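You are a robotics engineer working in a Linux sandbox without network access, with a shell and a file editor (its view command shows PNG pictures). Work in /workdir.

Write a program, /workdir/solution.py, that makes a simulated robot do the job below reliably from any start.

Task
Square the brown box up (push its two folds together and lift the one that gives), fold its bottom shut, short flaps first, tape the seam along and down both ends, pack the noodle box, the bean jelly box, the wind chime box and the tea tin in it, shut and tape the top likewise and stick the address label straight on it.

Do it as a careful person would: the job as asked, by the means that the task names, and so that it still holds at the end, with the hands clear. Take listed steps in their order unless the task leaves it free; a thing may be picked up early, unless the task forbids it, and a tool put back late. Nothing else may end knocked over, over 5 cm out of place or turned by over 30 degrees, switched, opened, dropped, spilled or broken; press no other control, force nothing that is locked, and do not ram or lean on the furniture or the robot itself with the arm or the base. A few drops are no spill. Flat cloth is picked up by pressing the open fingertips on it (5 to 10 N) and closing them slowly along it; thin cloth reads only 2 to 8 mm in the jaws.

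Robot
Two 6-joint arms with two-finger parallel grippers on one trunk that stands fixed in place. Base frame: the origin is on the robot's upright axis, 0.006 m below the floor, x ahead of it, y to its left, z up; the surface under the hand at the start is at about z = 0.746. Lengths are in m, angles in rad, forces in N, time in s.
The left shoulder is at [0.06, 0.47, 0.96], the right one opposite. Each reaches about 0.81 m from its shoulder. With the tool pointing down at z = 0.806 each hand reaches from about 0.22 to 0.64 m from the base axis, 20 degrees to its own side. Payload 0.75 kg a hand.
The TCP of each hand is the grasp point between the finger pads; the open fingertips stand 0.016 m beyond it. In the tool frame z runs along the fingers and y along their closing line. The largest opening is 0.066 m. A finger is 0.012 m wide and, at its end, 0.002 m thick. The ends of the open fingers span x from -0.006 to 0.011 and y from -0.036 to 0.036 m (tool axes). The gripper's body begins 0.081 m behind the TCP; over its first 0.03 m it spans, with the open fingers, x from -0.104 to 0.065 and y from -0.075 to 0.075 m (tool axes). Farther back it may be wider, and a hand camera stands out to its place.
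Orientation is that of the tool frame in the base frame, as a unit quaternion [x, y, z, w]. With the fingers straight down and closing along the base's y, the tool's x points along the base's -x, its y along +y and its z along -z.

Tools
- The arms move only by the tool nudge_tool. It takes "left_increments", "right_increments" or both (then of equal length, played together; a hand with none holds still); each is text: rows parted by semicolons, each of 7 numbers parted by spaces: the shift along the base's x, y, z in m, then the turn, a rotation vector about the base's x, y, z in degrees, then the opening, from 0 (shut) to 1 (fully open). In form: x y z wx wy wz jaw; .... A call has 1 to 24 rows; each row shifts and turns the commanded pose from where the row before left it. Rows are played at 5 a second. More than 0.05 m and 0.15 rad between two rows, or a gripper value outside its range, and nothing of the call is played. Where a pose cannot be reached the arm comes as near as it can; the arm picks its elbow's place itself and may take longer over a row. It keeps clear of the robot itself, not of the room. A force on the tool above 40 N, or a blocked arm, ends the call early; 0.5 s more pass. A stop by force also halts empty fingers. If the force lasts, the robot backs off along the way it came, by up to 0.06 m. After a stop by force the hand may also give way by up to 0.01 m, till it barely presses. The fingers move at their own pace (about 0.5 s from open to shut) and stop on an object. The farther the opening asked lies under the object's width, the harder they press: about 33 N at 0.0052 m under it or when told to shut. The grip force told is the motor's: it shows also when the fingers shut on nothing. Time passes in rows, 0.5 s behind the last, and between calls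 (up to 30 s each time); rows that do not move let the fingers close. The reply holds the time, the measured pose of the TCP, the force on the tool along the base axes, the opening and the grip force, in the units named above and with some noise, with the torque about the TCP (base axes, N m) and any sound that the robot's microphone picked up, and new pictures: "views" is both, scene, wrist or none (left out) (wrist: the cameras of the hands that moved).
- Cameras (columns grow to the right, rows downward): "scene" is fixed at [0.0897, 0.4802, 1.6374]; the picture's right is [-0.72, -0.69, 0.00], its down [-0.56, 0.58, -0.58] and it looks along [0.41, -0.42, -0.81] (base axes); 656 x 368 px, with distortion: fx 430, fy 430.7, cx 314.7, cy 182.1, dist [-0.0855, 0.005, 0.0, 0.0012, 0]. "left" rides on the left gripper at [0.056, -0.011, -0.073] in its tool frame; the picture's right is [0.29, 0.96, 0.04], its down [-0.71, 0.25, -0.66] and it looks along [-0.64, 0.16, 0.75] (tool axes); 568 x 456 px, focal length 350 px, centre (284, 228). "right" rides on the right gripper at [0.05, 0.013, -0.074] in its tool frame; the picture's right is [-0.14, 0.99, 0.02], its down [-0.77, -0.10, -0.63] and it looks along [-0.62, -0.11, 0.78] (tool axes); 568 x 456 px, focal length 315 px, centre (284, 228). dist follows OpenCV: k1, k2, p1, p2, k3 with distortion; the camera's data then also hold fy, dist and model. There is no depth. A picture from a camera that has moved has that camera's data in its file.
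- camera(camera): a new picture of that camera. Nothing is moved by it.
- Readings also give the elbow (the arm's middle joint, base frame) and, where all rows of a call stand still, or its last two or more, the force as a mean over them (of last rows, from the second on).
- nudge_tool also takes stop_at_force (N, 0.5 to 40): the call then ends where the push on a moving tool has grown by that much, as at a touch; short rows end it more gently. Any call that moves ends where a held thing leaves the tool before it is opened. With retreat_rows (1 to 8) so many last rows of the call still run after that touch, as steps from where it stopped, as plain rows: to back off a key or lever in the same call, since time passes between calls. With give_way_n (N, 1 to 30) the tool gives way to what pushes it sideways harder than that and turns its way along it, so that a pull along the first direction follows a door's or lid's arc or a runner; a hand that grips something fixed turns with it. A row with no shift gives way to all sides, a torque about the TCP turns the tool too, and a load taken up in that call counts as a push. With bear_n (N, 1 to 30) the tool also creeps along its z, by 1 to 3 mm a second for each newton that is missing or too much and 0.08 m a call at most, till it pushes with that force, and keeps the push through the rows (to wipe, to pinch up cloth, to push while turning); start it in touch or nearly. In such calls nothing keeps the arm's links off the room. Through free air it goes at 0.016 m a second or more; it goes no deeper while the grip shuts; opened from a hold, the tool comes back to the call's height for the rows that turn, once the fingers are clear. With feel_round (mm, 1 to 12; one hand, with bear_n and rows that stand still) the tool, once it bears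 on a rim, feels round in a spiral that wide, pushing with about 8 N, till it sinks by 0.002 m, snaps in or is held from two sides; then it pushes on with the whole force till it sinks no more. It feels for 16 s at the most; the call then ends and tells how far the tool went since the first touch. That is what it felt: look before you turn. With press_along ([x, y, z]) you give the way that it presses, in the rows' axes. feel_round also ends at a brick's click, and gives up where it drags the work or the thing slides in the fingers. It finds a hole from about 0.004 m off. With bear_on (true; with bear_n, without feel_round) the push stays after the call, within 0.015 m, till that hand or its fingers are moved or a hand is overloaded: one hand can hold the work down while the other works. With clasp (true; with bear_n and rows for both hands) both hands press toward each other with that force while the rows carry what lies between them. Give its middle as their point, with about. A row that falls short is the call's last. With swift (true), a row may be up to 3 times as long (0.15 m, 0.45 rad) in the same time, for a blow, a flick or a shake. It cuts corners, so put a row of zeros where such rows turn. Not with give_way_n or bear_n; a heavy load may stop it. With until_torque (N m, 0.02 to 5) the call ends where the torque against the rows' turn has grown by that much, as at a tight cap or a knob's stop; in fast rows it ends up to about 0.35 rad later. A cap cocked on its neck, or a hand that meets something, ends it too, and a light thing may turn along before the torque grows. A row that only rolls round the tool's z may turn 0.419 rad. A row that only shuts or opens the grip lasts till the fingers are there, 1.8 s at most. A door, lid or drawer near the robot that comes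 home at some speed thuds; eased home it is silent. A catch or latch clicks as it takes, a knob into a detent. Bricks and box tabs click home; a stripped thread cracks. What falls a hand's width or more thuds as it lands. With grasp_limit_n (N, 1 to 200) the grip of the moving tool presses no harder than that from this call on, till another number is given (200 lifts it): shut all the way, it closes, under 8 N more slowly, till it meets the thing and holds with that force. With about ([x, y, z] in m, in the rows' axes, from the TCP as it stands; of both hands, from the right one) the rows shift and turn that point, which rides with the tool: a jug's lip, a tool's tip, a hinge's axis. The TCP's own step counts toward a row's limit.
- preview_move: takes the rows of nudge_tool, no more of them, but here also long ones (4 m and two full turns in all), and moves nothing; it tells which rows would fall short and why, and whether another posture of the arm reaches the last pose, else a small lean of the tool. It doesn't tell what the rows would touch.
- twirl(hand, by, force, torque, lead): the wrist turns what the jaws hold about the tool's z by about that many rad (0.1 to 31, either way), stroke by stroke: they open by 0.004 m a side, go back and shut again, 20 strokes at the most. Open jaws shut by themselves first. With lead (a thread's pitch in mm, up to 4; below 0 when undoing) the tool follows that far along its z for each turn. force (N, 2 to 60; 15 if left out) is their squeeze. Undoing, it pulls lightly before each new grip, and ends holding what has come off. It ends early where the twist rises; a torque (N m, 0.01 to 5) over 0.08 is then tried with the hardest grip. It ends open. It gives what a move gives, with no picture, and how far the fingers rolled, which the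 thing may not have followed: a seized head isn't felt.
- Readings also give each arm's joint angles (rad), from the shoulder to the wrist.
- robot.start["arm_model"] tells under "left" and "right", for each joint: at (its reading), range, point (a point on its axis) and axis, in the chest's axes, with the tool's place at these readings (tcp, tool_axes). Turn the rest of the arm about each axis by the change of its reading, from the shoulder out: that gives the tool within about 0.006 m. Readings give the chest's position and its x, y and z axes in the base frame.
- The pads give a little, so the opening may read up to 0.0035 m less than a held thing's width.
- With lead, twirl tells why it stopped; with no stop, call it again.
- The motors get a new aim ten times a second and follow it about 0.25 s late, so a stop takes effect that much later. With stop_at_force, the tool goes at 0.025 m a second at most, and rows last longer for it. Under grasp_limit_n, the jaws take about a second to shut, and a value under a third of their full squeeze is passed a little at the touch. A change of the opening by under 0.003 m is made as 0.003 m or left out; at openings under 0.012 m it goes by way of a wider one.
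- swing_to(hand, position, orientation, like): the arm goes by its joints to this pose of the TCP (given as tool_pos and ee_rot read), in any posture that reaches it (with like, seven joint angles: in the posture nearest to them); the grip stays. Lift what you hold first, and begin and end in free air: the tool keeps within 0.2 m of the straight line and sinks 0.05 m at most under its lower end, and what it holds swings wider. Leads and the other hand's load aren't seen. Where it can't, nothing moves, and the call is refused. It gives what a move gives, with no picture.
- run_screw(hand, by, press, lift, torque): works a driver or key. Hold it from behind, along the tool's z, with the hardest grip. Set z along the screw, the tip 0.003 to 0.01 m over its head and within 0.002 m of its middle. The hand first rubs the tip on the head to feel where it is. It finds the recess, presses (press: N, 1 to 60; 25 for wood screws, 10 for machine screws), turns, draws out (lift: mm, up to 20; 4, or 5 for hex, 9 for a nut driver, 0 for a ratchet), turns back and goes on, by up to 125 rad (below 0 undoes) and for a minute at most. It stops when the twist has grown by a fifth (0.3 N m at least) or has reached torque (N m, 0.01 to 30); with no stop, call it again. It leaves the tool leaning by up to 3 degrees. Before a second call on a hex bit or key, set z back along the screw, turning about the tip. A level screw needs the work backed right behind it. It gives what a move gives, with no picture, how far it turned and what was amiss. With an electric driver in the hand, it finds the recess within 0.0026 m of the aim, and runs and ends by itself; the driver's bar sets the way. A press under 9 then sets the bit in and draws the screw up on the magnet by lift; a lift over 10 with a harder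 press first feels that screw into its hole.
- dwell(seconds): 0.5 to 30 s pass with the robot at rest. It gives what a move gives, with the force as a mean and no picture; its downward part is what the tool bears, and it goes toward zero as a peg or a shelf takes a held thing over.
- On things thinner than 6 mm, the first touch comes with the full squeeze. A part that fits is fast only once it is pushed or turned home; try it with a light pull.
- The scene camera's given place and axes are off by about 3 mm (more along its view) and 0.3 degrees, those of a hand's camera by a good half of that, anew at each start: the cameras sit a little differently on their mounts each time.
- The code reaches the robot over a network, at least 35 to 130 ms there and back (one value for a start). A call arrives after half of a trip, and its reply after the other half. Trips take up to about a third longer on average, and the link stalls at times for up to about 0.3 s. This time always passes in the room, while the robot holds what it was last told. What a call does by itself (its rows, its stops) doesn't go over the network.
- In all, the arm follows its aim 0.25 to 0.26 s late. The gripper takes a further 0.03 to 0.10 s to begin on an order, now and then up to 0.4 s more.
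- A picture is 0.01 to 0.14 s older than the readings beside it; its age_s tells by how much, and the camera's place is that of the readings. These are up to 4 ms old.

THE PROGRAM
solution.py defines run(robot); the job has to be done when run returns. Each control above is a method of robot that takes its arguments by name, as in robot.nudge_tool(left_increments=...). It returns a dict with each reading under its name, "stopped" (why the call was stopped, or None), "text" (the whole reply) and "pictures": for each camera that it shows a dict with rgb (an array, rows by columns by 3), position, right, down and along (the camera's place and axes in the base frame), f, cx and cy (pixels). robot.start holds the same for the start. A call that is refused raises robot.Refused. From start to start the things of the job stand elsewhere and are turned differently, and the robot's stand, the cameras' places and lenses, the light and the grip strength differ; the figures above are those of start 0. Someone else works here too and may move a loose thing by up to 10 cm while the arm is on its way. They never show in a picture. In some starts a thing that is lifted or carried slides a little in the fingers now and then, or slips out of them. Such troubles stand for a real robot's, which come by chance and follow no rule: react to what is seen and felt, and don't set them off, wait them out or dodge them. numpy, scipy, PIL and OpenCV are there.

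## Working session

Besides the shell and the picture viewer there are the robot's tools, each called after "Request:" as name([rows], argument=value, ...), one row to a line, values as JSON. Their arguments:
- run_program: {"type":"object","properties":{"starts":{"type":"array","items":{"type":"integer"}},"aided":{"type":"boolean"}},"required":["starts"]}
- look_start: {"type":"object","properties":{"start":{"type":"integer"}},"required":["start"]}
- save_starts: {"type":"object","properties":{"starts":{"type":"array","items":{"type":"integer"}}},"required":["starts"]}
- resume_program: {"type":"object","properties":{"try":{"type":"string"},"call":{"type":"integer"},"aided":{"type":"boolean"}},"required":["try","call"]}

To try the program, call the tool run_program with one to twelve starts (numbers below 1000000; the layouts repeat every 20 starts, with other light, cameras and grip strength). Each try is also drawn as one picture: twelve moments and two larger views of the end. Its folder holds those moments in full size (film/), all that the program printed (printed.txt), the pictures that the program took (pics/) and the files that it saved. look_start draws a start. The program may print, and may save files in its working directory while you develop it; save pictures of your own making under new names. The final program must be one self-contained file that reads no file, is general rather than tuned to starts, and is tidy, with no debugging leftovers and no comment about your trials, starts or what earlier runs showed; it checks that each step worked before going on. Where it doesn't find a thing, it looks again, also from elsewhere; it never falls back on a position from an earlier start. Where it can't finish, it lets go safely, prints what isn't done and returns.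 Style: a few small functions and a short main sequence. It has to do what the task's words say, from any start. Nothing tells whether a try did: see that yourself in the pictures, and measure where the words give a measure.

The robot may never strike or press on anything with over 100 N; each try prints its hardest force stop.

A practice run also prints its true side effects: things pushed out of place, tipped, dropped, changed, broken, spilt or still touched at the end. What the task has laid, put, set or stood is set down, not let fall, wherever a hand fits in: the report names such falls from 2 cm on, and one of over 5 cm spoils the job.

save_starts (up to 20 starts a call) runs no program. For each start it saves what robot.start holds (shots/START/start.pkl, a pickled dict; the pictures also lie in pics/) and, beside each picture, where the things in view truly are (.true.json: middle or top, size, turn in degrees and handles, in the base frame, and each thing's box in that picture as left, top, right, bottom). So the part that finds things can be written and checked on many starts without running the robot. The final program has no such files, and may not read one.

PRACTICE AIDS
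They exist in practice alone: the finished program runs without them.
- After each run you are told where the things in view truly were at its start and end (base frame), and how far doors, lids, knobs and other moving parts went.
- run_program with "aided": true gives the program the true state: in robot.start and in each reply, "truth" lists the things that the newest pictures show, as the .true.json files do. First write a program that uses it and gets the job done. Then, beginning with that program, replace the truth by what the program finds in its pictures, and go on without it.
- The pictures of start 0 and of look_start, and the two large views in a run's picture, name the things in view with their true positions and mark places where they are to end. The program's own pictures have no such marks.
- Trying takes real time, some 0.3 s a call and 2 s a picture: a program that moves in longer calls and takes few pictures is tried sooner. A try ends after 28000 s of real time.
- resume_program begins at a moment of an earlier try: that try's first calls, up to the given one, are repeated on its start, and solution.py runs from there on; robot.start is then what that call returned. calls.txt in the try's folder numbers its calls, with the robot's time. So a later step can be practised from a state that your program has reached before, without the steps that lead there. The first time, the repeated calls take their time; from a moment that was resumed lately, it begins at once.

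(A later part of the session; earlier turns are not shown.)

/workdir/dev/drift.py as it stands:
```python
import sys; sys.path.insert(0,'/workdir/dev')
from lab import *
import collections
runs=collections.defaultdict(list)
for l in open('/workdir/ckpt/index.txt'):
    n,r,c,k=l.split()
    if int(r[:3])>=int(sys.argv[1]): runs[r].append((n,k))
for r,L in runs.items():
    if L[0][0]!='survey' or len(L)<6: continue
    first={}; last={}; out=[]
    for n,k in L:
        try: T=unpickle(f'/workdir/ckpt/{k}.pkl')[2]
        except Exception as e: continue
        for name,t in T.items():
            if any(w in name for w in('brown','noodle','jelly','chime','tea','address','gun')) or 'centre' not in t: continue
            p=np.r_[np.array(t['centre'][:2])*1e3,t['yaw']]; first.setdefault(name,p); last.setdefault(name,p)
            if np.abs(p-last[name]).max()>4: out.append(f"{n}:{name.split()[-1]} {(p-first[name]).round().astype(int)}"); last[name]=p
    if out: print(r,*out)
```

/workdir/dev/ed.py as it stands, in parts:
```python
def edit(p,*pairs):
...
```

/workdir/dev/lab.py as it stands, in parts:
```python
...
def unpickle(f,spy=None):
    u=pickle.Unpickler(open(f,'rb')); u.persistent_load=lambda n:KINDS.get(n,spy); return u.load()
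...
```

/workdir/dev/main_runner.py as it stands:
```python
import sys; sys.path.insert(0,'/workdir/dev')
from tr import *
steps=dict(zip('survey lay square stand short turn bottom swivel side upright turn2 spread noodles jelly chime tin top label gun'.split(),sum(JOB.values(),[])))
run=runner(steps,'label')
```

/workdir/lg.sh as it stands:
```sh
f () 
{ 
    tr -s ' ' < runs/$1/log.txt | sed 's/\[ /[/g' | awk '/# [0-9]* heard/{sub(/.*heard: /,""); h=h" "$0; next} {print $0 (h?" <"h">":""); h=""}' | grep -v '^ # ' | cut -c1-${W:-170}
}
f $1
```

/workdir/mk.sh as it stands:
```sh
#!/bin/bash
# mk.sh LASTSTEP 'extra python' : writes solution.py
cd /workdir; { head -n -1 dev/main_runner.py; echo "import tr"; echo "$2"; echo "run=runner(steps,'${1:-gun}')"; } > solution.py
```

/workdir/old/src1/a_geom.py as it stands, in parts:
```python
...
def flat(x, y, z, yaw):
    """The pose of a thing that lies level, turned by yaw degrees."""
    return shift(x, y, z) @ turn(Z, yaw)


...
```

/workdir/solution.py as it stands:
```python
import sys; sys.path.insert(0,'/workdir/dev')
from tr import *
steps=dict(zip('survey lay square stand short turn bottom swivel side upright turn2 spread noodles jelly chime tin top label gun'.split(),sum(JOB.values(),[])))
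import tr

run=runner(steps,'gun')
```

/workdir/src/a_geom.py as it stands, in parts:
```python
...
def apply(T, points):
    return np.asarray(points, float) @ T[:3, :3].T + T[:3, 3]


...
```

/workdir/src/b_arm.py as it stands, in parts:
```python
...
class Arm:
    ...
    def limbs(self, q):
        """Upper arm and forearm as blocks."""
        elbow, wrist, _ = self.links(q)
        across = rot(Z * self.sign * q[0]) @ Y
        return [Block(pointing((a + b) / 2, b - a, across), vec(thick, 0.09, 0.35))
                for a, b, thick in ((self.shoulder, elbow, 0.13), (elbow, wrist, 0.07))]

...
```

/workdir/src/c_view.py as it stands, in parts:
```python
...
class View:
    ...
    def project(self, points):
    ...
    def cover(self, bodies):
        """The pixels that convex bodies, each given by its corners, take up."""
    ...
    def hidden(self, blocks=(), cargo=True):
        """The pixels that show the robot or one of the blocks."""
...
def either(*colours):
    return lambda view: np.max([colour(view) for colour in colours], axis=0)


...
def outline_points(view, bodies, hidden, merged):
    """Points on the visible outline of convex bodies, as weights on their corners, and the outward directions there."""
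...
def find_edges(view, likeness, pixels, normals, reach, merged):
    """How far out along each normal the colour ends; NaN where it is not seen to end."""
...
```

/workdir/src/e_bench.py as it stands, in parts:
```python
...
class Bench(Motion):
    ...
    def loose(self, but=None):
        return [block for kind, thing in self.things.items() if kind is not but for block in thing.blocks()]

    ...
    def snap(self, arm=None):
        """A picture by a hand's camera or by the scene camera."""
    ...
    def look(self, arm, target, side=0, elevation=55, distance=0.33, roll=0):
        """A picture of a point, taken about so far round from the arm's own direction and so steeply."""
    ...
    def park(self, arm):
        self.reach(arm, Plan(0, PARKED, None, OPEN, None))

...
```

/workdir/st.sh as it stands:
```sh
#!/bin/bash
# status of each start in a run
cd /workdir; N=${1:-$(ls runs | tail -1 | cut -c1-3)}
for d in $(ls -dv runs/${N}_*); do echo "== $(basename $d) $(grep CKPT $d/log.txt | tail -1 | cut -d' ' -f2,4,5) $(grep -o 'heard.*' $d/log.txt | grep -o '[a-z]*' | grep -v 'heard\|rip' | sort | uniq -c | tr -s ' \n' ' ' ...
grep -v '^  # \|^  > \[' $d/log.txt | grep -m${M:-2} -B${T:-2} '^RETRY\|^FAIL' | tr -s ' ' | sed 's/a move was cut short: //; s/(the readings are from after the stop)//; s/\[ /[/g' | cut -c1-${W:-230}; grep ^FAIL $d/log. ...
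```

View /workdir/tmp/a.png

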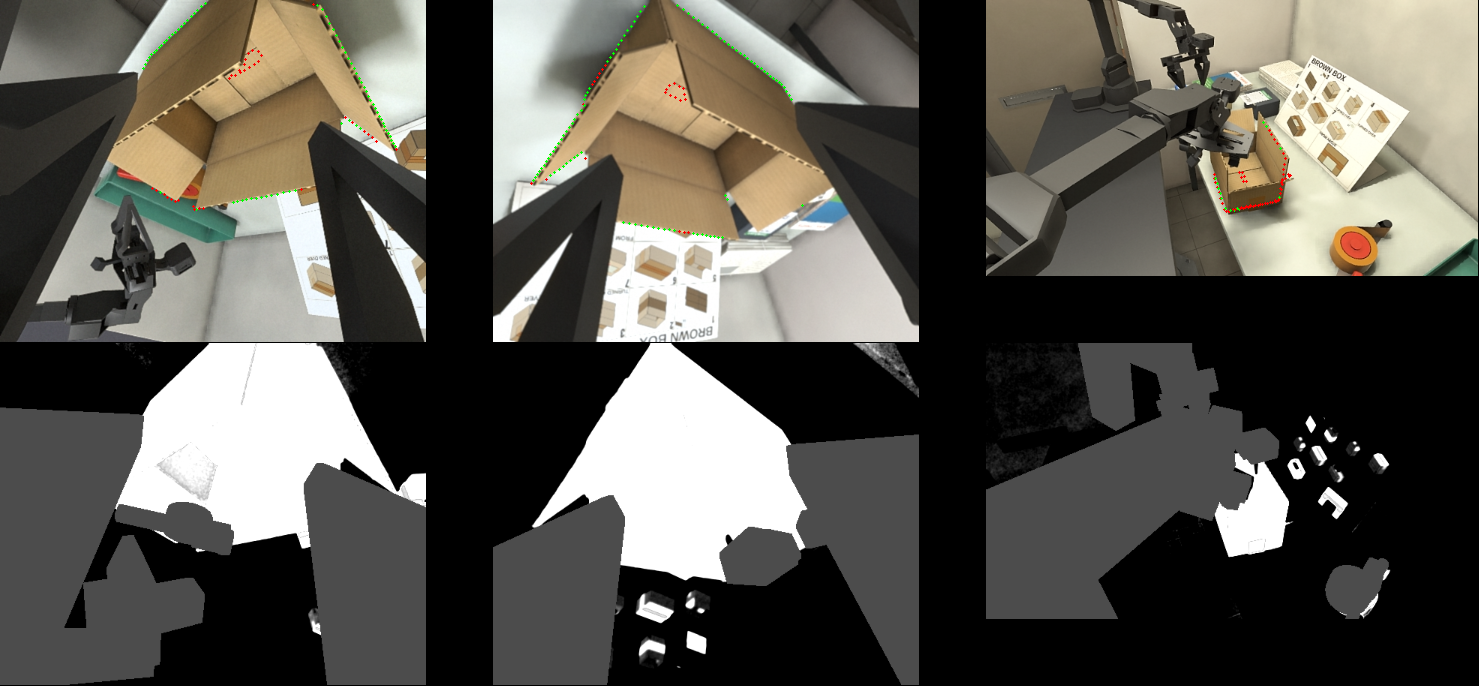

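```bash
cd /workdir && python3 - <<'E'
import sys; sys.path.insert(0,'/workdir/dev')
from tr import *
import glob
r,views,blocks,b=unpickle('runs/180_start69/fit_440_box.pkl')
print(b.box.lower,b.box.upper,b.box.corner,r.values)
ims=[]
for v in views[:2]:
    C=[k.corners for k in blocks]; m=v.cover(C)*200; m=cv2.cvtColor(m,cv2.COLOR_GRAY2BGR)
    w,n=outline_points(v,C,v.hidden(),True); P=v.project(w@np.vstack(C))
    for p,k in zip(P,w): cv2.circle(m,tuple(np.int32(p)),1,(0,0,255),-1)
    print([(int(k.argmax()//8),*map(int,p)) for p,k in zip(P,w) if 200<p[0]<360 and 50<p[1]<140][:20])
    ims.append(m)
cv2.imwrite('tmp/a.png',np.hstack(ims))
for d in sorted(glob.glob('runs/180_*')):
    out=[]
    for f in sorted(glob.glob(d+'/fit_*_box.pkl')):
        r,views,blocks,b=unpickle(f); A=[]
        for v in views[:3]:
            C=[k.corners for k in blocks]; H=v.hidden(b.loose()); like=np.where(H,np.nan,either(BROWN,ORANGE)(v))
            w,n=outline_points(v,C,H,True); P=v.project(w@np.vstack(C)); A.append(np.abs(find_edges(v,like,P,n,2,True))<2 if len(P) else np.zeros(0))
            if not v.arm: break
        out.append('%d/%d'%(100*np.concatenate(A[:-1]).mean(),100*A[-1].sum()/(len(A[-1])+.01)))
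    print(d[-7:],*out,b.box.lower.round())
E
```

```text
[ 87.236 114.031  87.195  90.059] [-33.881   2.056 -33.478   0.943] 87.5203338458169 [-0.004  0.003 -0.03  -0.856  2.419  2.056  2.822  0.943  2.312 -0.008  9.173  3.072]
[(3, 202, 73), (3, 205, 70), (3, 208, 67), (3, 212, 63), (3, 215, 60), (3, 219, 57), (3, 222, 53), (3, 226, 50), (7, 327, 78), (7, 325, 86), (7, 319, 93), (7, 309, 100), (8, 305, 104), (9, 314, 100), (9, 320, 97), (9, 326, 93), (9, 332, 89), (9, 338, 85), (9, 345, 81), (10, 349, 73)]
[(3, 303, 50), (3, 309, 54), (3, 314, 59), (3, 319, 63), (3, 324, 66), (3, 329, 70), (3, 334, 74), (3, 339, 78), (3, 344, 81), (3, 348, 85), (3, 353, 88), (3, 357, 91), (7, 257, 133), (7, 255, 125), (7, 253, 118), (8, 235, 113), (8, 230, 118), (9, 230, 123), (9, 236, 127), (9, 243, 130)]
start62 96/83 93/51 85/98 90/90 85/92 88/85 94/91 91/89 88/88 87/88 79/75 79/87 86/80 87/77 89/78 89/77 85/76 92/81 79/75 82/79 [87. 90. 88. 90.]
start64 92/79 89/90 98/96 94/92 90/99 98/96 86/92 94/97 92/89 84/79 85/88 82/90 89/88 87/91 85/90 87/84 98/87 85/77 83/78 [90. 90. 90. 90.]
start65 94/92 91/97 96/62 96/86 91/85 96/93 89/89 90/85 90/96 77/74 85/78 87/83 88/82 88/82 90/83 88/83 98/87 87/73 87/61 [90. 90. 89. 90.]
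start67 98/95 92/90 99/96 93/92 92/94 98/78 90/89 92/81 88/94 87/92 88/92 83/99 85/95 82/95 86/95 83/95 99/71 89/93 88/97 [90. 90. 89. 90.]
start68 95/94 91/61 92/95 97/98 94/95 90/97 87/90 89/88 92/96 87/79 70/84 83/93 86/87 86/87 86/88 87/85 86/85 96/90 [87. 90. 89. 90.]
start69 90/8 79/12 89/16 83/39 90/36 95/32 82/35 75/39 78/27 74/18 84/30 81/32 74/26 84/31 85/28 84/32 85/27 91/57 84/60 85/49 [ 87. 114.  87.  90.]
```

View /workdir/tmp/a.png

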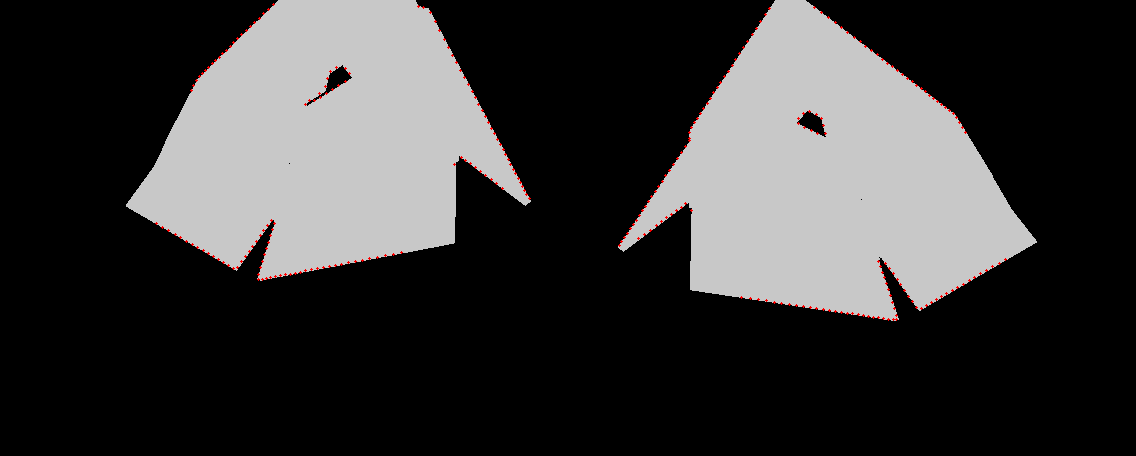

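```bash
cd /workdir; python3 - <<'E'
import sys; sys.path.insert(0,'/workdir/dev')
from tr import *
import glob
ims=[]
for f in glob.glob('runs/180_start69/fit_*_cal.pkl')+sorted(glob.glob('runs/180_start69/fit_*_box.pkl'))[:4:3]:
    r,views,blocks,b=unpickle(f); v=views[-1]
    if 'cal' in f: print(r.share,r.values[4:10]*1e3,r.values[10:].reshape(2,12))
    C=[k.corners for k in blocks]; H=v.hidden(); like=np.where(H,np.nan,BROWN(v))
    w,n=outline_points(v,C,H,True); P=v.project(w@np.vstack(C)); e=find_edges(v,like,P,n,6,True); print(np.round(e[::3],1).tolist())
    s=2.5; im=cv2.resize(v.raw[...,::-1],None,fx=s,fy=s)
    for p,k in zip(P,e): cv2.circle(im,tuple(np.int32((p+.5)*s)),1,(0,255,0) if abs(k)<2 else (0,0,255),-1)
    ims.append(im[250:850,520:1120])
cv2.imwrite('tmp/a.png',np.hstack(ims))
E
grep " cal " runs/180_*/log.txt
```

```text
0.9586435070306039 [ 0. -0. -0. -0.  0. -0.] [[-0.01  -0.004 -0.006  0.047 -0.011 -0.075 -0.001  0.001  0.001 -0.004  0.002  0.003]
 [-0.019 -0.006  0.     0.047 -0.005 -0.018 -0.001  0.001 -0.002 -0.002 -0.003 -0.002]]
runs/180_start62/log.txt:  cal [-3.  -2.5  1.3 -1.1] 0.94
runs/180_start64/log.txt:  cal [ 4.8 -4.7  1.5 -0.7] 0.96
runs/180_start65/log.txt:  cal [ 1.  -1.2  0.1  0.2] 0.95
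runs/180_start67/log.txt:  cal [ 1.2  2.5 -1.2  0.3] 0.96
runs/180_start68/log.txt:  cal [-2.7 -2.3  2.  -0.3] 0.94
runs/180_start69/log.txt:  cal [ 3.2 -0.5  2.2 -0.3] 0.96Traceback (most recent call last):
  File "<stdin>", line 9, in <module>
  File "/workdir/src/c_view.py", line 209, in find_edges
    like = sample(likeness, lines)
  File "/workdir/src/c_view.py", line 19, in sample
    return cv2.remap(np.float32(image), grid[..., 0], grid[..., 1], cv2.INTER_LINEAR, borderValue=(np.nan,) * 3)
           ~~~~~~~~~^^^^^^^^^^^^^^^^^^^^^^^^^^^^^^^^^^^^^^^^^^^^^^^^^^^^^^^^^^^^^^^^^^^^^^^^^^^^^^^^^^^^^^^^^^^^
cv2.error: OpenCV(4.12.0) /io/opencv/modules/imgproc/src/imgwarp.cpp:1703: error: (-215:Assertion failed) !_map1.empty() in function 'remap'
```

View /workdir/tmp/a.png

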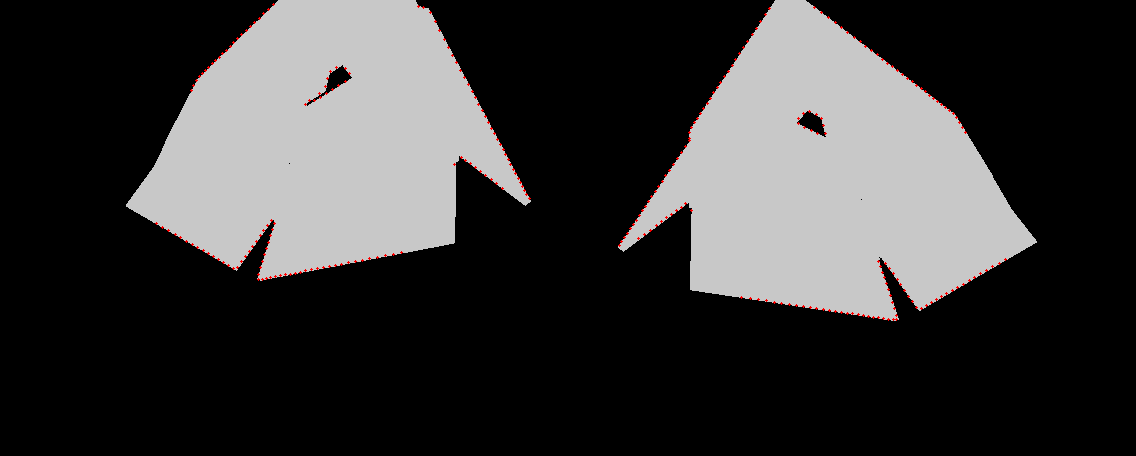

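```bash
cd /workdir && python3 - <<'E'
import sys; sys.path.insert(0,'/workdir/dev')
from tr import *
import glob
ims=[]
for f in sorted(glob.glob('runs/1[678]*/fit_*_cal.pkl')):
    r,views,blocks,b=unpickle(f); v=views[-1]
    C=[k.corners for k in blocks]; H=v.hidden()
    w,n=outline_points(v,C,H,True); print(f[5:16],len(w),'%.2f'%H.mean(),end=' | ')
    if 'start69' in f or '180_start68' in f:
        im=v.raw[...,::-1].copy(); im[H,2]=160; ims.append(im)
        print([apply(inv(v.T),k.corners)[:,2].min().round(3) for a in b.arms for k in a.limbs(a.q)],v.T[:3,3])
cv2.imwrite('tmp/a.png',np.hstack(ims))
E
```

```text
163_start22 34 0.29 | 163_start25 88 0.37 | 163_start26 20 0.33 | 163_start27 13 0.36 | 163_start36 38 0.23 | 165_start20 23 0.47 | 165_start21 90 0.23 | 165_start23 20 0.43 | 165_start28 128 0.04 | 165_start29 121 0.10 | 165_start30 111 0.14 | 166_start31 95 0.09 | 166_start32 37 0.11 | 166_start33 100 0.31 | 166_start35 121 0.15 | 166_start37 133 0.08 | 166_start39 60 0.10 | 166_start39 63 0.10 | 166_start39 60 0.10 | 169_start24 48 0.11 | 169_start31 95 0.09 | 169_start39 62 0.10 | 169_start54 117 0.04 | 169_start58 31 0.31 | 170_start60 19 0.27 | 170_start61 120 0.02 | 170_start62 42 0.51 | 170_start63 117 0.04 | 170_start65 121 0.13 | 170_start66 51 0.10 | 180_start62 42 0.51 | 180_start64 114 0.10 | 180_start65 120 0.13 | 180_start67 105 0.16 | 180_start68 34 0.33 | [np.float64(0.783), np.float64(0.782), np.float64(0.173), np.float64(0.167)] [ 0.178 -0.611  1.526]
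180_start69 0 0.52 | [np.float64(0.781), np.float64(0.779), np.float64(0.109), np.float64(0.1)] [ 0.229 -0.595  1.435]
```

View /workdir/tmp/a.png

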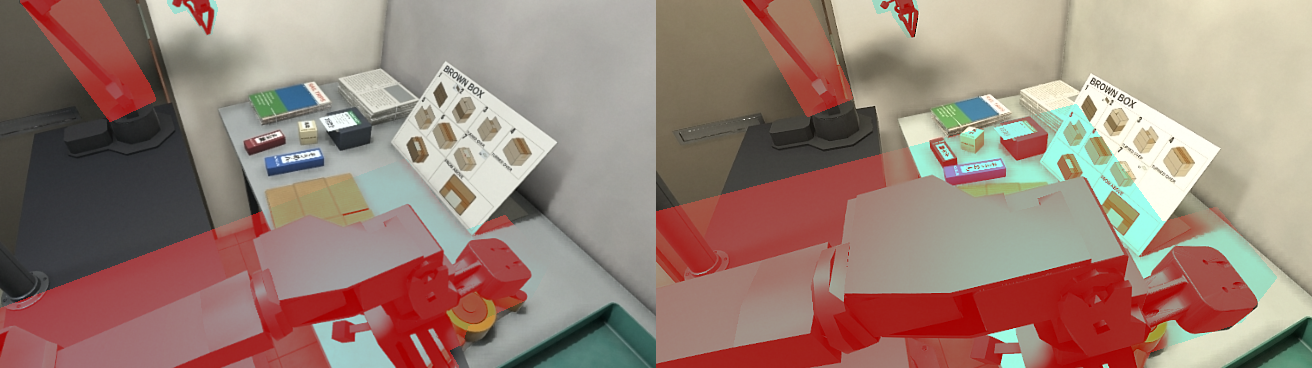

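```bash
cd /workdir && python3 - <<'E'
import sys; sys.path.insert(0,'/workdir/dev'); from ed import edit
edit('e','''                close.append(self.look(arm, vec(x, y, flat.T[2, 3]), side, elevation, 0.36, roll))
            self.park(arm)
        close.append(self.snap())
''','''                close.append(self.look(arm, vec(x, y, flat.T[2, 3]), side, elevation, 0.36, roll))
                if side:
                    close.append(self.snap())
            self.park(arm)
''',
'''        doubt, colour = vec(0.02, 0.02, 8, corner, *[flaps] * 4, *[3] * 4), either(BROWN, ORANGE)''',
'''        doubt, colour = vec(0.02, 0.02, 8, corner, *[flaps] * 4, *np.where(old.lower < 45, 3, 0.1)), either(BROWN, ORANGE)''')
edit('g','lower=bench.box.upper)','lower=[90] * 4)')
E
./mk.sh gun
```

```text
(no output)
```

Request:
run_program(starts=[68,71,73,82,70,74], aided=true)

```text
start 68: the program ran to its end; ended at 1338 s after 692 calls; force stops 0; side effects: none; picture: runs/183_start68/film.png
truly, at the start (base frame, m): brown box middle [0.462, 0.032, 0.743], turned -98.0 degrees; noodle box middle [0.468, 0.23, 0.758], turned -99.0 degrees; brown box inside top [0.418, 0.038, 0.825], turned -98.0 degrees; bean jelly box middle [0.416, 0.362, 0.757], turned -86.0 degrees; wind chime box middle [0.558, 0.337, 0.769], turned -15.0 degrees; tea tin middle [0.514, -0.303, 0.775], turned -113.0 degrees; address label middle [0.653, 0.292, 0.816], turned -93.0 degrees; brown box back bottom flap middle [0.35, -0.114, 0.752], turned to 0.0 degrees (shut 90.0, open 0.0); brown box right bottom flap middle [0.348, -0.149, 0.746], turned to -0.0 degrees (shut 90.0, open 0.0); brown box back wall middle [0.44, -0.127, 0.752], turned to 178.0 degrees (shut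 90.0, open 0.0); brown box front bottom flap middle [0.372, 0.044, 0.743], turned to 0.0 degrees (shut 90.0, open 0.0); brown box left bottom flap middle [0.381, 0.079, 0.75], turned to 0.0 degrees (shut 90.0, open 0.0); brown box right wall middle [0.435, -0.162, 0.746], turned to 2.0 degrees (shut 90.0, open 0.0); brown box left wall middle [0.467, 0.066, 0.75], turned to 2.0 degrees (shut 90.0, open 0.0); brown box back top flap middle [0.53, -0.14, 0.752], turned to 0.0 degrees (shut 90.0, open 0.0); brown box front top flap middle [0.553, 0.019, 0.743], turned to 0.0 degrees (shut 90.0, open 0.0)
truly, at the end (base frame, m): brown box middle [0.489, 0.037, 0.794], turned -36.0 degrees; address label middle [0.422, -0.052, 0.846], turned -127.0 degrees; magazine bundle middle [0.576, 0.551, 0.758], turned -91.0 degrees
truly, parts that move: brown box back bottom flap turns from 90 (shut) to 0 (open) degrees: 0 at the start, -0.6 to 90.3 on the way, 90 at the end; brown box right bottom flap turns from 90 (shut) to 0 (open) degrees: -0 at the start, -0 to 147.8 on the way, 89.7 at the end; brown box back wall turns from 90 (shut) to 0 (open) degrees: 178 at the start, 45 to 178 on the way, 87.9 at the end; brown box front bottom flap turns from 90 (shut) to 0 (open) degrees: 0 at the start, -1.1 to 90.3 on the way, 90 at the end; brown box left bottom flap turns from 90 (shut) to 0 (open) degrees: 0 at the start, 0 to 148.3 on the way, 89.7 at the end; brown box right wall turns from 90 (shut) to 0 (open) degrees: 2 at the start, 2 to 135 on the way, 92.1 at the end; brown box left wall turns from 90 (shut) to 0 (open) degrees: 2 at the start, 2 to 135 on the way, 92.1 at the end; brown box back top flap turns from 90 (shut) to 0 (open) degrees: 0 at the start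, -87.8 to 90.5 on the way, 90.2 at the end

start 71: the program ran to its end; ended at 1461 s after 767 calls; force stops 0; side effects: none; picture: runs/183_start71/film.png
truly, at the start (base frame, m): brown box middle [0.446, 0.055, 0.735], turned -97.0 degrees; noodle box middle [0.396, 0.216, 0.749], turned 85.0 degrees; brown box inside top [0.402, 0.06, 0.817], turned -97.0 degrees; bean jelly box middle [0.309, 0.321, 0.748], turned -92.0 degrees; wind chime box middle [0.358, 0.428, 0.759], turned 89.0 degrees; tea tin middle [0.348, -0.247, 0.768], turned -67.0 degrees; address label middle [0.504, 0.391, 0.808], turned -95.0 degrees; brown box back bottom flap middle [0.337, -0.093, 0.744], turned to 0.0 degrees (shut 90.0, open 0.0); brown box back wall middle [0.427, -0.104, 0.744], turned to 178.0 degrees (shut 90.0, open 0.0); brown box front bottom flap middle [0.356, 0.066, 0.735], turned to 0.0 degrees (shut 90.0, open 0.0); brown box left bottom flap middle [0.363, 0.1, 0.742], turned to 0.0 degrees (shut 90.0, open 0.0); brown box back top flap middle [0.518, -0.115, 0.744], turned to 0.0 degrees (shut 90.0, open 0.0); brown box left wall middle [0.45, 0.09, 0.742], turned to 2.0 degrees (shut 90.0, open 0.0); brown box front top flap middle [0.537, 0.044, 0.735], turned to 0.0 degrees (shut 90.0, open 0.0); brown box left top flap middle [0.537, 0.08, 0.742], turned to 0.0 degrees (shut 90.0, open 0.0); label feeder middle [0.53, 0.388, 0.771], turned -95.0 degrees
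truly, at the end (base frame, m): brown box middle [0.47, 0.043, 0.785], turned -37.0 degrees; address label middle [0.398, -0.054, 0.838], turned -126.0 degrees; magazine bundle middle [0.453, 0.572, 0.752], turned -84.0 degrees; label feeder middle [0.53, 0.388, 0.771], turned -95.0 degrees; red tape gun middle [0.545, -0.344, 0.762], turned 55.0 degrees
truly, parts that move: brown box back bottom flap turns from 90 (shut) to 0 (open) degrees: 0 at the start, 0 to 90.3 on the way, 90 at the end; brown box back wall turns from 90 (shut) to 0 (open) degrees: 178 at the start, 45 to 178 on the way, 87.9 at the end; brown box front bottom flap turns from 90 (shut) to 0 (open) degrees: 0 at the start, -0.2 to 90.3 on the way, 90 at the end; brown box left bottom flap turns from 90 (shut) to 0 (open) degrees: 0 at the start, 0 to 147.8 on the way, 89.7 at the end; brown box back top flap turns from 90 (shut) to 0 (open) degrees: 0 at the start, -85.4 to 90.5 on the way, 90.2 at the end; brown box left wall turns from 90 (shut) to 0 (open) degrees: 2 at the start, 2 to 135 on the way, 92.1 at the end; brown box front top flap turns from 90 (shut) to 0 (open) degrees: 0 at the start, -91.2 to 90.3 on the way, 90.2 at the end; brown box left top flap turns from 90 (shut) to 0 (open) degrees: 0 at the start, -65.3 to 103.5 on the way, 89.9 at the end

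start 73: the program ran to its end; ended at 1505 s after 763 calls; force stops 0; side effects: none; picture: runs/183_start73/film.png
truly, at the start (base frame, m): brown box middle [0.468, 0.025, 0.744], turned -97.0 degrees; noodle box middle [0.418, 0.201, 0.758], turned -89.0 degrees; brown box inside top [0.424, 0.031, 0.825], turned -97.0 degrees; bean jelly box middle [0.373, 0.325, 0.757], turned 100.0 degrees; wind chime box middle [0.406, 0.411, 0.769], turned -87.0 degrees; tea tin middle [0.316, -0.291, 0.778], turned -101.0 degrees; address label middle [0.596, 0.258, 0.817], turned -75.0 degrees; brown box back bottom flap middle [0.357, -0.122, 0.753], turned to 0.0 degrees (shut 90.0, open 0.0); brown box right bottom flap middle [0.356, -0.157, 0.747], turned to -0.0 degrees (shut 90.0, open 0.0); brown box back wall middle [0.447, -0.134, 0.753], turned to 178.0 degrees (shut 90.0, open 0.0); brown box front bottom flap middle [0.377, 0.037, 0.744], turned to 0.0 degrees (shut 90.0, open 0.0); brown box right wall middle [0.443, -0.169, 0.747], turned to 2.0 degrees (shut 90.0, open 0.0); brown box left bottom flap middle [0.386, 0.071, 0.75], turned to 0.0 degrees (shut 90.0, open 0.0); brown box left wall middle [0.473, 0.06, 0.75], turned to 2.0 degrees (shut 90.0, open 0.0); brown box back top flap middle [0.538, -0.145, 0.753], turned to 0.0 degrees (shut 90.0, open 0.0); brown box right top flap middle [0.53, -0.18, 0.747], turned to -0.0 degrees (shut 90.0, open 0.0)
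truly, at the end (base frame, m): brown box middle [0.474, 0.037, 0.794], turned -39.0 degrees; address label middle [0.394, -0.051, 0.847], turned -129.0 degrees; magazine bundle middle [0.51, 0.549, 0.758], turned -90.0 degrees; red tape gun middle [0.507, -0.387, 0.771], turned -18.0 degrees
truly, parts that move: brown box back bottom flap turns from 90 (shut) to 0 (open) degrees: 0 at the start, 0 to 90.3 on the way, 90 at the end; brown box right bottom flap turns from 90 (shut) to 0 (open) degrees: -0 at the start, -0 to 147.9 on the way, 89.7 at the end; brown box back wall turns from 90 (shut) to 0 (open) degrees: 178 at the start, 45 to 178 on the way, 87.8 at the end; brown box front bottom flap turns from 90 (shut) to 0 (open) degrees: 0 at the start, 0 to 90.3 on the way, 90 at the end; brown box right wall turns from 90 (shut) to 0 (open) degrees: 2 at the start, 2 to 135 on the way, 92.2 at the end; brown box left bottom flap turns from 90 (shut) to 0 (open) degrees: 0 at the start, 0 to 147.4 on the way, 89.7 at the end; brown box left wall turns from 90 (shut) to 0 (open) degrees: 2 at the start, 2 to 135 on the way, 92.2 at the end; brown box back top flap turns from 90 (shut) to 0 (open) degrees: 0 at the start, -84.8 to 90.5 on the way, 90.2 at the end

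start 82: the program ran to its end; ended at 1590 s after 820 calls; force stops 0; side effects: none; picture: runs/183_start82/film.png
truly, at the start (base frame, m): noodle box middle [0.429, 0.162, 0.75], turned -95.0 degrees; brown box inside top [0.446, 0.001, 0.817], turned -111.0 degrees; bean jelly box middle [0.382, 0.294, 0.749], turned 29.0 degrees; wind chime box middle [0.638, 0.335, 0.762], turned 141.0 degrees; tea tin middle [0.292, -0.268, 0.768], turned -104.0 degrees; address label middle [0.606, 0.189, 0.808], turned -100.0 degrees; brown box back bottom flap middle [0.345, -0.132, 0.745], turned to 0.0 degrees (shut 90.0, open 0.0); brown box back wall middle [0.431, -0.164, 0.745], turned to 178.0 degrees (shut 90.0, open 0.0); brown box right wall middle [0.418, -0.197, 0.738], turned to 2.0 degrees (shut 90.0, open 0.0); brown box left bottom flap middle [0.418, 0.049, 0.742], turned to 0.0 degrees (shut 90.0, open 0.0); brown box front bottom flap middle [0.402, 0.017, 0.735], turned to 0.0 degrees (shut 90.0, open 0.0); brown box back top flap middle [0.516, -0.197, 0.745], turned to 0.0 degrees (shut 90.0, open 0.0); brown box right top flap middle [0.5, -0.228, 0.738], turned to -0.0 degrees (shut 90.0, open 0.0); brown box left wall middle [0.5, 0.018, 0.742], turned to 2.0 degrees (shut 90.0, open 0.0); label feeder middle [0.631, 0.185, 0.771], turned -100.0 degrees; brown box front top flap middle [0.573, -0.047, 0.735], turned to 0.0 degrees (shut 90.0, open 0.0)
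truly, at the end (base frame, m): brown box middle [0.474, 0.045, 0.786], turned -35.0 degrees; wind chime box middle [0.419, 0.044, 0.769], turned 146.0 degrees; address label middle [0.406, -0.052, 0.838], turned -124.0 degrees; red tape gun middle [0.505, -0.442, 0.762], turned -30.0 degrees; magazine bundle middle [0.577, 0.485, 0.751], turned -97.0 degrees; recycling crate middle [0.545, -0.662, 0.766], turned -97.0 degrees
truly, parts that move: brown box back bottom flap turns from 90 (shut) to 0 (open) degrees: 0 at the start, 0 to 90.3 on the way, 90 at the end; brown box back wall turns from 90 (shut) to 0 (open) degrees: 178 at the start, 45 to 178 on the way, 87.9 at the end; brown box right wall turns from 90 (shut) to 0 (open) degrees: 2 at the start, 2 to 135 on the way, 92.1 at the end; brown box left bottom flap turns from 90 (shut) to 0 (open) degrees: 0 at the start, 0 to 147.4 on the way, 89.7 at the end; brown box front bottom flap turns from 90 (shut) to 0 (open) degrees: 0 at the start, -0.3 to 90.3 on the way, 90 at the end; brown box back top flap turns from 90 (shut) to 0 (open) degrees: 0 at the start, -88.3 to 90.4 on the way, 90.2 at the end; brown box right top flap turns from 90 (shut) to 0 (open) degrees: -0 at the start, -66.2 to 101.4 on the way, 89.9 at the end; brown box left wall turns from 90 (shut) to 0 (open) degrees: 2 at the start, 2 to 135 on the way, 92.1 at the end

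start 70: the program ran to its end; ended at 1308 s after 689 calls; force stops 0; side effects: none; picture: runs/183_start70/film.png
truly, at the start (base frame, m): brown box middle [0.423, -0.005, 0.751], turned -84.0 degrees; noodle box middle [0.492, 0.222, 0.766], turned -108.0 degrees; brown box inside top [0.379, -0.01, 0.833], turned -84.0 degrees; bean jelly box middle [0.552, 0.315, 0.765], turned 160.0 degrees; wind chime box middle [0.426, 0.322, 0.777], turned 64.0 degrees; tea tin middle [0.332, -0.329, 0.785], turned -91.0 degrees; address label middle [0.654, 0.238, 0.825], turned -100.0 degrees; brown box back bottom flap middle [0.348, -0.174, 0.761], turned to 0.0 degrees (shut 90.0, open 0.0); brown box back wall middle [0.439, -0.164, 0.761], turned to 178.0 degrees (shut 90.0, open 0.0); brown box front bottom flap middle [0.332, -0.014, 0.751], turned to 0.0 degrees (shut 90.0, open 0.0); brown box left bottom flap middle [0.332, 0.021, 0.758], turned to 0.0 degrees (shut 90.0, open 0.0); brown box left wall middle [0.419, 0.03, 0.758], turned to 2.0 degrees (shut 90.0, open 0.0); brown box back top flap middle [0.53, -0.155, 0.761], turned to 0.0 degrees (shut 90.0, open 0.0); brown box front top flap middle [0.514, 0.004, 0.751], turned to 0.0 degrees (shut 90.0, open 0.0); brown box left top flap middle [0.506, 0.038, 0.758], turned to 0.0 degrees (shut 90.0, open 0.0); red tape gun middle [0.447, -0.401, 0.779], turned 8.0 degrees
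truly, at the end (base frame, m): brown box middle [0.479, 0.031, 0.802], turned -37.0 degrees; address label middle [0.41, -0.058, 0.855], turned -128.0 degrees; red tape gun middle [0.449, -0.391, 0.779], turned 22.0 degrees; magazine bundle middle [0.594, 0.502, 0.768], turned -95.0 degrees
truly, parts that move: brown box back bottom flap turns from 90 (shut) to 0 (open) degrees: 0 at the start, 0 to 90.3 on the way, 90 at the end; brown box back wall turns from 90 (shut) to 0 (open) degrees: 178 at the start, 45 to 178 on the way, 87.9 at the end; brown box front bottom flap turns from 90 (shut) to 0 (open) degrees: 0 at the start, -1.7 to 90.3 on the way, 90 at the end; brown box left bottom flap turns from 90 (shut) to 0 (open) degrees: 0 at the start, 0 to 148 on the way, 89.7 at the end; brown box left wall turns from 90 (shut) to 0 (open) degrees: 2 at the start, 2 to 135 on the way, 92.1 at the end; brown box back top flap turns from 90 (shut) to 0 (open) degrees: 0 at the start, -86.4 to 90.5 on the way, 90.2 at the end; brown box front top flap turns from 90 (shut) to 0 (open) degrees: 0 at the start, -89.4 to 90.3 on the way, 90.2 at the end; brown box left top flap turns from 90 (shut) to 0 (open) degrees: 0 at the start, -65.3 to 103.1 on the way, 89.9 at the end

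start 74: the program ran to its end; ended at 1795 s after 1024 calls; force stops 0; side effects: none; picture: runs/183_start74/film.png
truly, at the start (base frame, m): brown box middle [0.49, 0.052, 0.737], turned -87.0 degrees; noodle box middle [0.544, 0.284, 0.751], turned 17.0 degrees; brown box inside top [0.445, 0.049, 0.818], turned -87.0 degrees; bean jelly box middle [0.428, 0.285, 0.75], turned -62.0 degrees; wind chime box middle [0.629, 0.416, 0.761], turned 140.0 degrees; tea tin middle [0.455, -0.286, 0.768], turned -91.0 degrees; address label middle [0.674, 0.254, 0.81], turned -100.0 degrees; brown box back bottom flap middle [0.408, -0.113, 0.746], turned to 0.0 degrees (shut 90.0, open 0.0); brown box right bottom flap middle [0.413, -0.148, 0.739], turned to -0.0 degrees (shut 90.0, open 0.0); brown box back wall middle [0.499, -0.108, 0.746], turned to 178.0 degrees (shut 90.0, open 0.0); brown box front bottom flap middle [0.399, 0.047, 0.737], turned to 0.0 degrees (shut 90.0, open 0.0); brown box right wall middle [0.501, -0.143, 0.739], turned to 2.0 degrees (shut 90.0, open 0.0); brown box left bottom flap middle [0.4, 0.082, 0.743], turned to 0.0 degrees (shut 90.0, open 0.0); brown box left wall middle [0.488, 0.087, 0.743], turned to 2.0 degrees (shut 90.0, open 0.0); brown box back top flap middle [0.59, -0.103, 0.746], turned to 0.0 degrees (shut 90.0, open 0.0); brown box right top flap middle [0.588, -0.138, 0.739], turned to -0.0 degrees (shut 90.0, open 0.0)
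truly, at the end (base frame, m): brown box middle [0.516, 0.043, 0.787], turned -38.0 degrees; address label middle [0.444, -0.044, 0.84], turned -128.0 degrees; magazine bundle middle [0.555, 0.552, 0.751], turned -82.0 degrees
truly, parts that move: brown box back bottom flap turns from 90 (shut) to 0 (open) degrees: 0 at the start, 0 to 90.3 on the way, 90 at the end; brown box right bottom flap turns from 90 (shut) to 0 (open) degrees: -0 at the start, -0 to 148 on the way, 89.7 at the end; brown box back wall turns from 90 (shut) to 0 (open) degrees: 178 at the start, 45 to 178 on the way, 87.8 at the end; brown box front bottom flap turns from 90 (shut) to 0 (open) degrees: 0 at the start, -1.7 to 90.3 on the way, 90 at the end; brown box right wall turns from 90 (shut) to 0 (open) degrees: 2 at the start, 2 to 135 on the way, 92.2 at the end; brown box left bottom flap turns from 90 (shut) to 0 (open) degrees: 0 at the start, 0 to 147.4 on the way, 89.7 at the end; brown box left wall turns from 90 (shut) to 0 (open) degrees: 2 at the start, 2 to 135 on the way, 92.2 at the end; brown box back top flap turns from 90 (shut) to 0 (open) degrees: 0 at the start, -86.7 to 90.5 on the way, 90.2 at the end
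```

```bash
cd /workdir; cp -r src old/src_183; T=4 M=3 ./st.sh 183; python3 dev/drift.py 183; grep " cal " runs/183_*/log.txt; W=150 ./lg.sh 183_start74 | grep -v "^ > \|width\|^ hold" | cut -c1-120 | awk '/CKPT/{print; next} /locate|close|lean|slide|aside|bring|home|!/{printf "%s;",$0}'; cat dev/gundrift.py; python3 dev/gundrift.py runs/183_*
```

```text
== 183_start68 gun 684 t=1325  2 snap  !0
== 183_start70 gun 681 t=1294  2 snap  !1
== 183_start71 gun 759 t=1450  2 snap  !0
== 183_start73 gun 755 t=1491  2 snap  !0
== 183_start74 label 736 t=1440  2 snap  !1
 close tape [3 -5 2] z3 [25] change [0.4 -0.8]
 locate tape [2 -4 0] 0.66 near
 slide gun
 close tape [3 -6 3] z3 [19] change [1. -1.2]
RETRY 792 Missed('the tape gun has moved') again:85>return_gun:219>slide_gun:188>transfer:125>take:49
--
 close tape [3 -6 3] z3 [22] change [0.4 -1.5]
 locate tape [2 -5 0] 0.65 near
 slide gun
 close tape [3 -6 3] z3 [24] change [0.8 -1. ]
RETRY 903 Missed('the tape gun has moved') again:85>return_gun:219>slide_gun:188>transfer:125>take:49
--
 close tape [2 -6 3] z3 [26] change [0.3 -1.3]
 locate tape [2 -5 0] 0.66 near
 slide gun
 close tape [3 -5 3] z3 [20] change [0.3 -0.9]
RETRY 1016 Missed('the tape gun has moved') again:85>return_gun:219>slide_gun:188>transfer:125>take:49
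FAIL Missed('the tape gun has moved') persist:51>again:85>return_gun:219>slide_gun:188>transfer:125>
== 183_start82 gun 812 t=1578  2 snap  !0
runs/183_start68/log.txt:  cal [-3.  -1.8  1.7 -0.3] 0.94
runs/183_start70/log.txt:  cal [4.1 0.9 2.4 0.2] 0.94
runs/183_start71/log.txt:  cal [-2.5 -7.1 -0.9 -0.8] 0.97
runs/183_start73/log.txt:  cal [-2.4  2.2  0.8  0.7] 0.95
runs/183_start74/log.txt:  cal [ 3.9 -4.2  3.1 -0.1] 0.94
runs/183_start82/log.txt:  cal [-2.5 -3.6  1.1 -0.9] 0.95
 locate noodle [5 -3 0] 0.92 ; locate jelly [5 -3 0] 0.93 ; locate chime [6 -4 -1] 0.95 ; locate tea [3 -3 0] 0.81 ; locate tape [1 -3 0] 0.80 ; locate address [4 -4 0] 0.85 ;CKPT survey 183_start74 80 t=122
 bring wind chim [0.63 0.41]; locate chime [5 -7 -1] 0.92 near; close chime [6 -7 0] z3 [85] change [0.7 0.3];CKPT lay 183_start74 101 t=176
 aside tea tin [0.46 -0.29]; locate tea [3 -4 0] 0.76 near; close tea [2 -4 0] z3 [71] change [-0.7 0. ];CKPT pushed 183_start74 148 t=268
 ! 157 a move was cut short: stopped in row 3 (right hand): the held thing left the tool; the commanded pose is now the ;CKPT square 183_start74 175 t=332
CKPT stand 183_start74 190 t=369
CKPT short 183_start74 206 t=413
CKPT turn 183_start74 224 t=441
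CKPT shut1 183_start74 238 t=470
 locate tape [1 -5 0] 0.69 near; locate tape [1 -5 0] 0.69 near; slide gun; close tape [1 -4 1] z3 [45] change [-0.7 1. ]; locate tape [-84 18 1] 0.66 near; gun home [36. -79.] 0; close tape [2 -4 0] z3 [61] change [-0.4 -0.3]; locate tape [2 -4 1] 0.66 near < rip, rip rip, rip, rip rip, rip rip, rip rip snap>; gun home [32. -80.] 0;CKPT bottom 183_start74 347 t=692
CKPT swivel 183_start74 361 t=716
CKPT side 183_start74 375 t=752
CKPT upright 183_start74 397 t=800
CKPT turn2 183_start74 415 t=829
CKPT spread 183_start74 431 t=866
 locate noodle [5 -4 0] 0.93 near; close noodle [6 -4 0] z3 [93] change [1.2 -0.5]; close noodle [10 -12 0] z9 [44] change [4.8 -5.6];CKPT noodles 183_start74 468 t=926
 locate jelly [5 -3 0] 0.91 near; close jelly [6 -5 0] z3 [89] change [0.6 -1.3]; close jelly [2 -2 0] z6 [74] change [-0.7 1.9];CKPT jelly 183_start74 504 t=982
 locate chime [2 -4 0] 0.87 near; close chime [2 -4 0] z3 [90] change [0.2 -0.1]; close chime [-1 -6 0] z10 [76] change [1.8 1.4];CKPT chime 183_start74 538 t=1044
 locate tea [1 -5 0] 0.75 near; close tea [1 -5 0] z3 [78] change [-0.4 -0.3]; close tea [3 -3 0] z4 [53] change [3.4 -2.3];CKPT tin 183_start74 576 t=1113
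CKPT shut2 183_start74 600 t=1170
 locate tape [2 -4 0] 0.69 near; close tape [2 -4 0] z3 [60] change [-0.6 0.1]; locate tape [2 -5 0] 0.65 near < rip, rip rip, rip rip, rip rip, rip rip snap>; gun home [23. -82.] 0;CKPT top 183_start74 683 t=1344
 locate address [4 -5 0] 0.88 near;CKPT label 183_start74 736 t=1440
 locate tape [2 -4 0] 0.71 near; slide gun; close tape [3 -6 3] z3 [22] change [0.9 -1.2]; locate tape [2 -5 0] 0.66 near; slide gun; close tape [3 -6 3] z3 [18] change [0.8 -1.2]; locate tape [2 -5 0] 0.65 near; slide gun; close tape [3 -5 2] z3 [25] change [0.4 -0.8]; locate tape [2 -4 0] 0.66 near; slide gun; close tape [3 -6 3] z3 [19] change [1. -1.2];RETRY 792 Missed('the tape gun has moved') again:85>return_gun:219>slide_gun:188>transfer:125>take:49; locate tape [2 -3 0] 0.70 ; locate address [18 21 0] 0.33 ; locate tape [2 -4 0] 0.66 near; slide gun; close tape [3 -6 3] z3 [19] change [0.8 -1.3]; locate tape [2 -4 0] 0.71 near; slide gun; close tape [3 -5 3] z3 [24] change [0.4 -1.1]; locate tape [2 -4 0] 0.66 near; slide gun; close tape [3 -6 3] z3 [22] change [0.4 -1.5]; locate tape [2 -5 0] 0.65 near; slide gun; close tape [3 -6 3] z3 [24] change [0.8 -1. ];RETRY 903 Missed('the tape gun has moved') again:85>return_gun:219>slide_gun:188>transfer:125>take:49; locate tape [2 -3 0] 0.71 ; locate address [18 21 0] 0.34 ; locate tape [2 -5 0] 0.69 near; slide gun; close tape [3 -6 3] z3 [21] change [1.1 -1.1]; locate tape [2 -5 0] 0.67 near; slide gun; close tape [2 -5 2] z3 [22] change [0.2 -0.7]; locate tape [2 -4 0] 0.66 near; slide gun; close tape [2 -6 3] z3 [26] change [0.3 -1.3]; locate tape [2 -5 0] 0.66 near; slide gun; close tape [3 -5 3] z3 [20] change [0.3 -0.9];RETRY 1016 Missed('the tape gun has moved') again:85>return_gun:219>slide_gun:188>transfer:125>take:49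;FAIL Missed('the tape gun has moved') persist:51>again:85>return_gun:219>slide_gun:188>transfer:125>take:49;import sys,pickle,glob,os; sys.path.insert(0,'/workdir/dev')
from lab import *
import lab
idx=[l.split() for l in open('/workdir/ckpt/index.txt')]
for d in sys.argv[1:]:
    run=os.path.basename(d); out=[]; g0=None
    for name,r,n,k in idx:
        if r!=run: continue
        b,n,truth,_=unpickle('/workdir/ckpt/%s.pkl'%k)
        g=truth.get('red tape gun')
        if not g: continue
        v=np.r_[np.array(g['centre'][:2])*1e3,g['yaw']]
        if g0 is None: g0=v; last=v
        if np.abs(v-last).max()>1.5: out.append(f"{name}{(v-g0).round().astype(int)}"); last=v
    print(run,g0.round(),'F=%.0f'%0,*out)
183_start68 [ 581. -404.   16.] F=0 bottom[10  4  6] top[24  7  6]
183_start70 [ 447. -401.    8.] F=0 bottom[-1  6 10] top[ 2 10 14]
183_start71 [ 539. -344.   54.] F=0 pushed[ 56   2 -24] bottom[ 65   4 -24] top[ 78  11 -24] gun[6 0 1]
183_start73 [ 500. -375.  -21.] F=0 pushed[  2 -11   1] bottom[  5 -12   2] top[  7 -12   3]
183_start74 [ 651. -325.   50.] F=0 bottom[-84  26   0] top[-81  34   0]
183_start82 [ 506. -442.  -29.] F=0 pushed[14 -2 16] bottom[18 -1 12] top[20  7 13] gun[-1  0 -1]
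```

```bash
cd /workdir && python3 - <<'E'
import sys; sys.path.insert(0,'/workdir/dev')
from tr import *
import glob
F=sorted(glob.glob('runs/183_start74/fit_7[4-9]*_close.pkl'))[:1]+sorted(glob.glob('runs/183_start74/fit_2[4-9]*_close.pkl'))[:2]
ims=[]; s=.85
for f in F:
    r,views,blocks,b=unpickle(f); v=views[0]
    C=[k.corners for k in blocks]; H=v.hidden(); like=np.where(H,np.nan,GUN.colour(v))
    w,n=outline_points(v,C,H,True); P=v.project(w@np.vstack(C)); e=find_edges(v,like,P,n,12,True)
    im=cv2.resize(v.raw[...,::-1],None,fx=s,fy=s); L=cv2.resize(np.uint8(np.nan_to_num(like,nan=.3)*255),None,fx=s,fy=s)
    for p,k in zip(P,e): cv2.circle(im,tuple(np.int32(p*s)),1,(0,255,0) if abs(k)<2 else (255,0,0),-1)
    print(f,r.share,len(P),[np.mean(np.abs(e)<t).round(2) for t in(2,4,6,10)],apply(inv(b.things[GUN].T),v.T[:3,3]))
    ims.append(np.vstack([im,cv2.cvtColor(L,cv2.COLOR_GRAY2BGR)]))
cv2.imwrite('tmp/a.png',np.hstack(ims))
E
cat runs/1[5-8]*/log.txt | grep "close tape" | grep -o "z[-0-9]* \[[0-9]*" | grep -o "[0-9]*$" | sort -n | tr '\n' ' '
```

```text
runs/183_start74/fit_747_close.pkl 0.22988505747126436 77 [np.float64(0.25), np.float64(0.27), np.float64(0.31), np.float64(0.31)] [-0.108  0.     0.12 ]
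runs/183_start74/fit_256_close.pkl 0.4508670520231214 163 [np.float64(0.46), np.float64(0.69), np.float64(0.74), np.float64(0.77)] [-0.027 -0.012  0.162]
runs/183_start74/fit_274_close.pkl 0.6114649681528662 147 [np.float64(0.65), np.float64(0.67), np.float64(0.68), np.float64(0.71)] [ 0.007 -0.033  0.15 ]
11 12 13 13 14 14 18 19 19 20 21 22 22 22 24 24 25 26 26 26 27 28 28 28 28 29 29 29 30 30 33 34 34 34 34 35 35 35 36 36 36 37 37 38 39 40 40 40 40 41 42 42 43 43 43 43 44 44 45 45 45 45 45 46 47 47 47 47 47 48 48 48 49 49 49 49 50 50 50 50 50 51 51 51 51 51 51 51 51 52 52 52 52 52 52 52 52 53 53 53 53 53 53 53 54 54 54 54 54 55 55 55 55 55 55 55 56 56 56 56 56 56 56 56 57 57 57 57 58 58 58 58 59 59 59 59 59 60 60 60 60 60 60 60 61 61 61 61 61 61 61 62 62 62 62 63 63 63 63 63 63 64 64 64 64 64 65 65 65 66 66 66 66 66 66 67 67 67 68 69 69 69 69 69 69 69 69 70 70 71 71 71 71 71 72 72 72 72 73 73 73 75 75 75 75 76 77 77 78 78 78 78 78 79 79 80 80 82 85 85 
```

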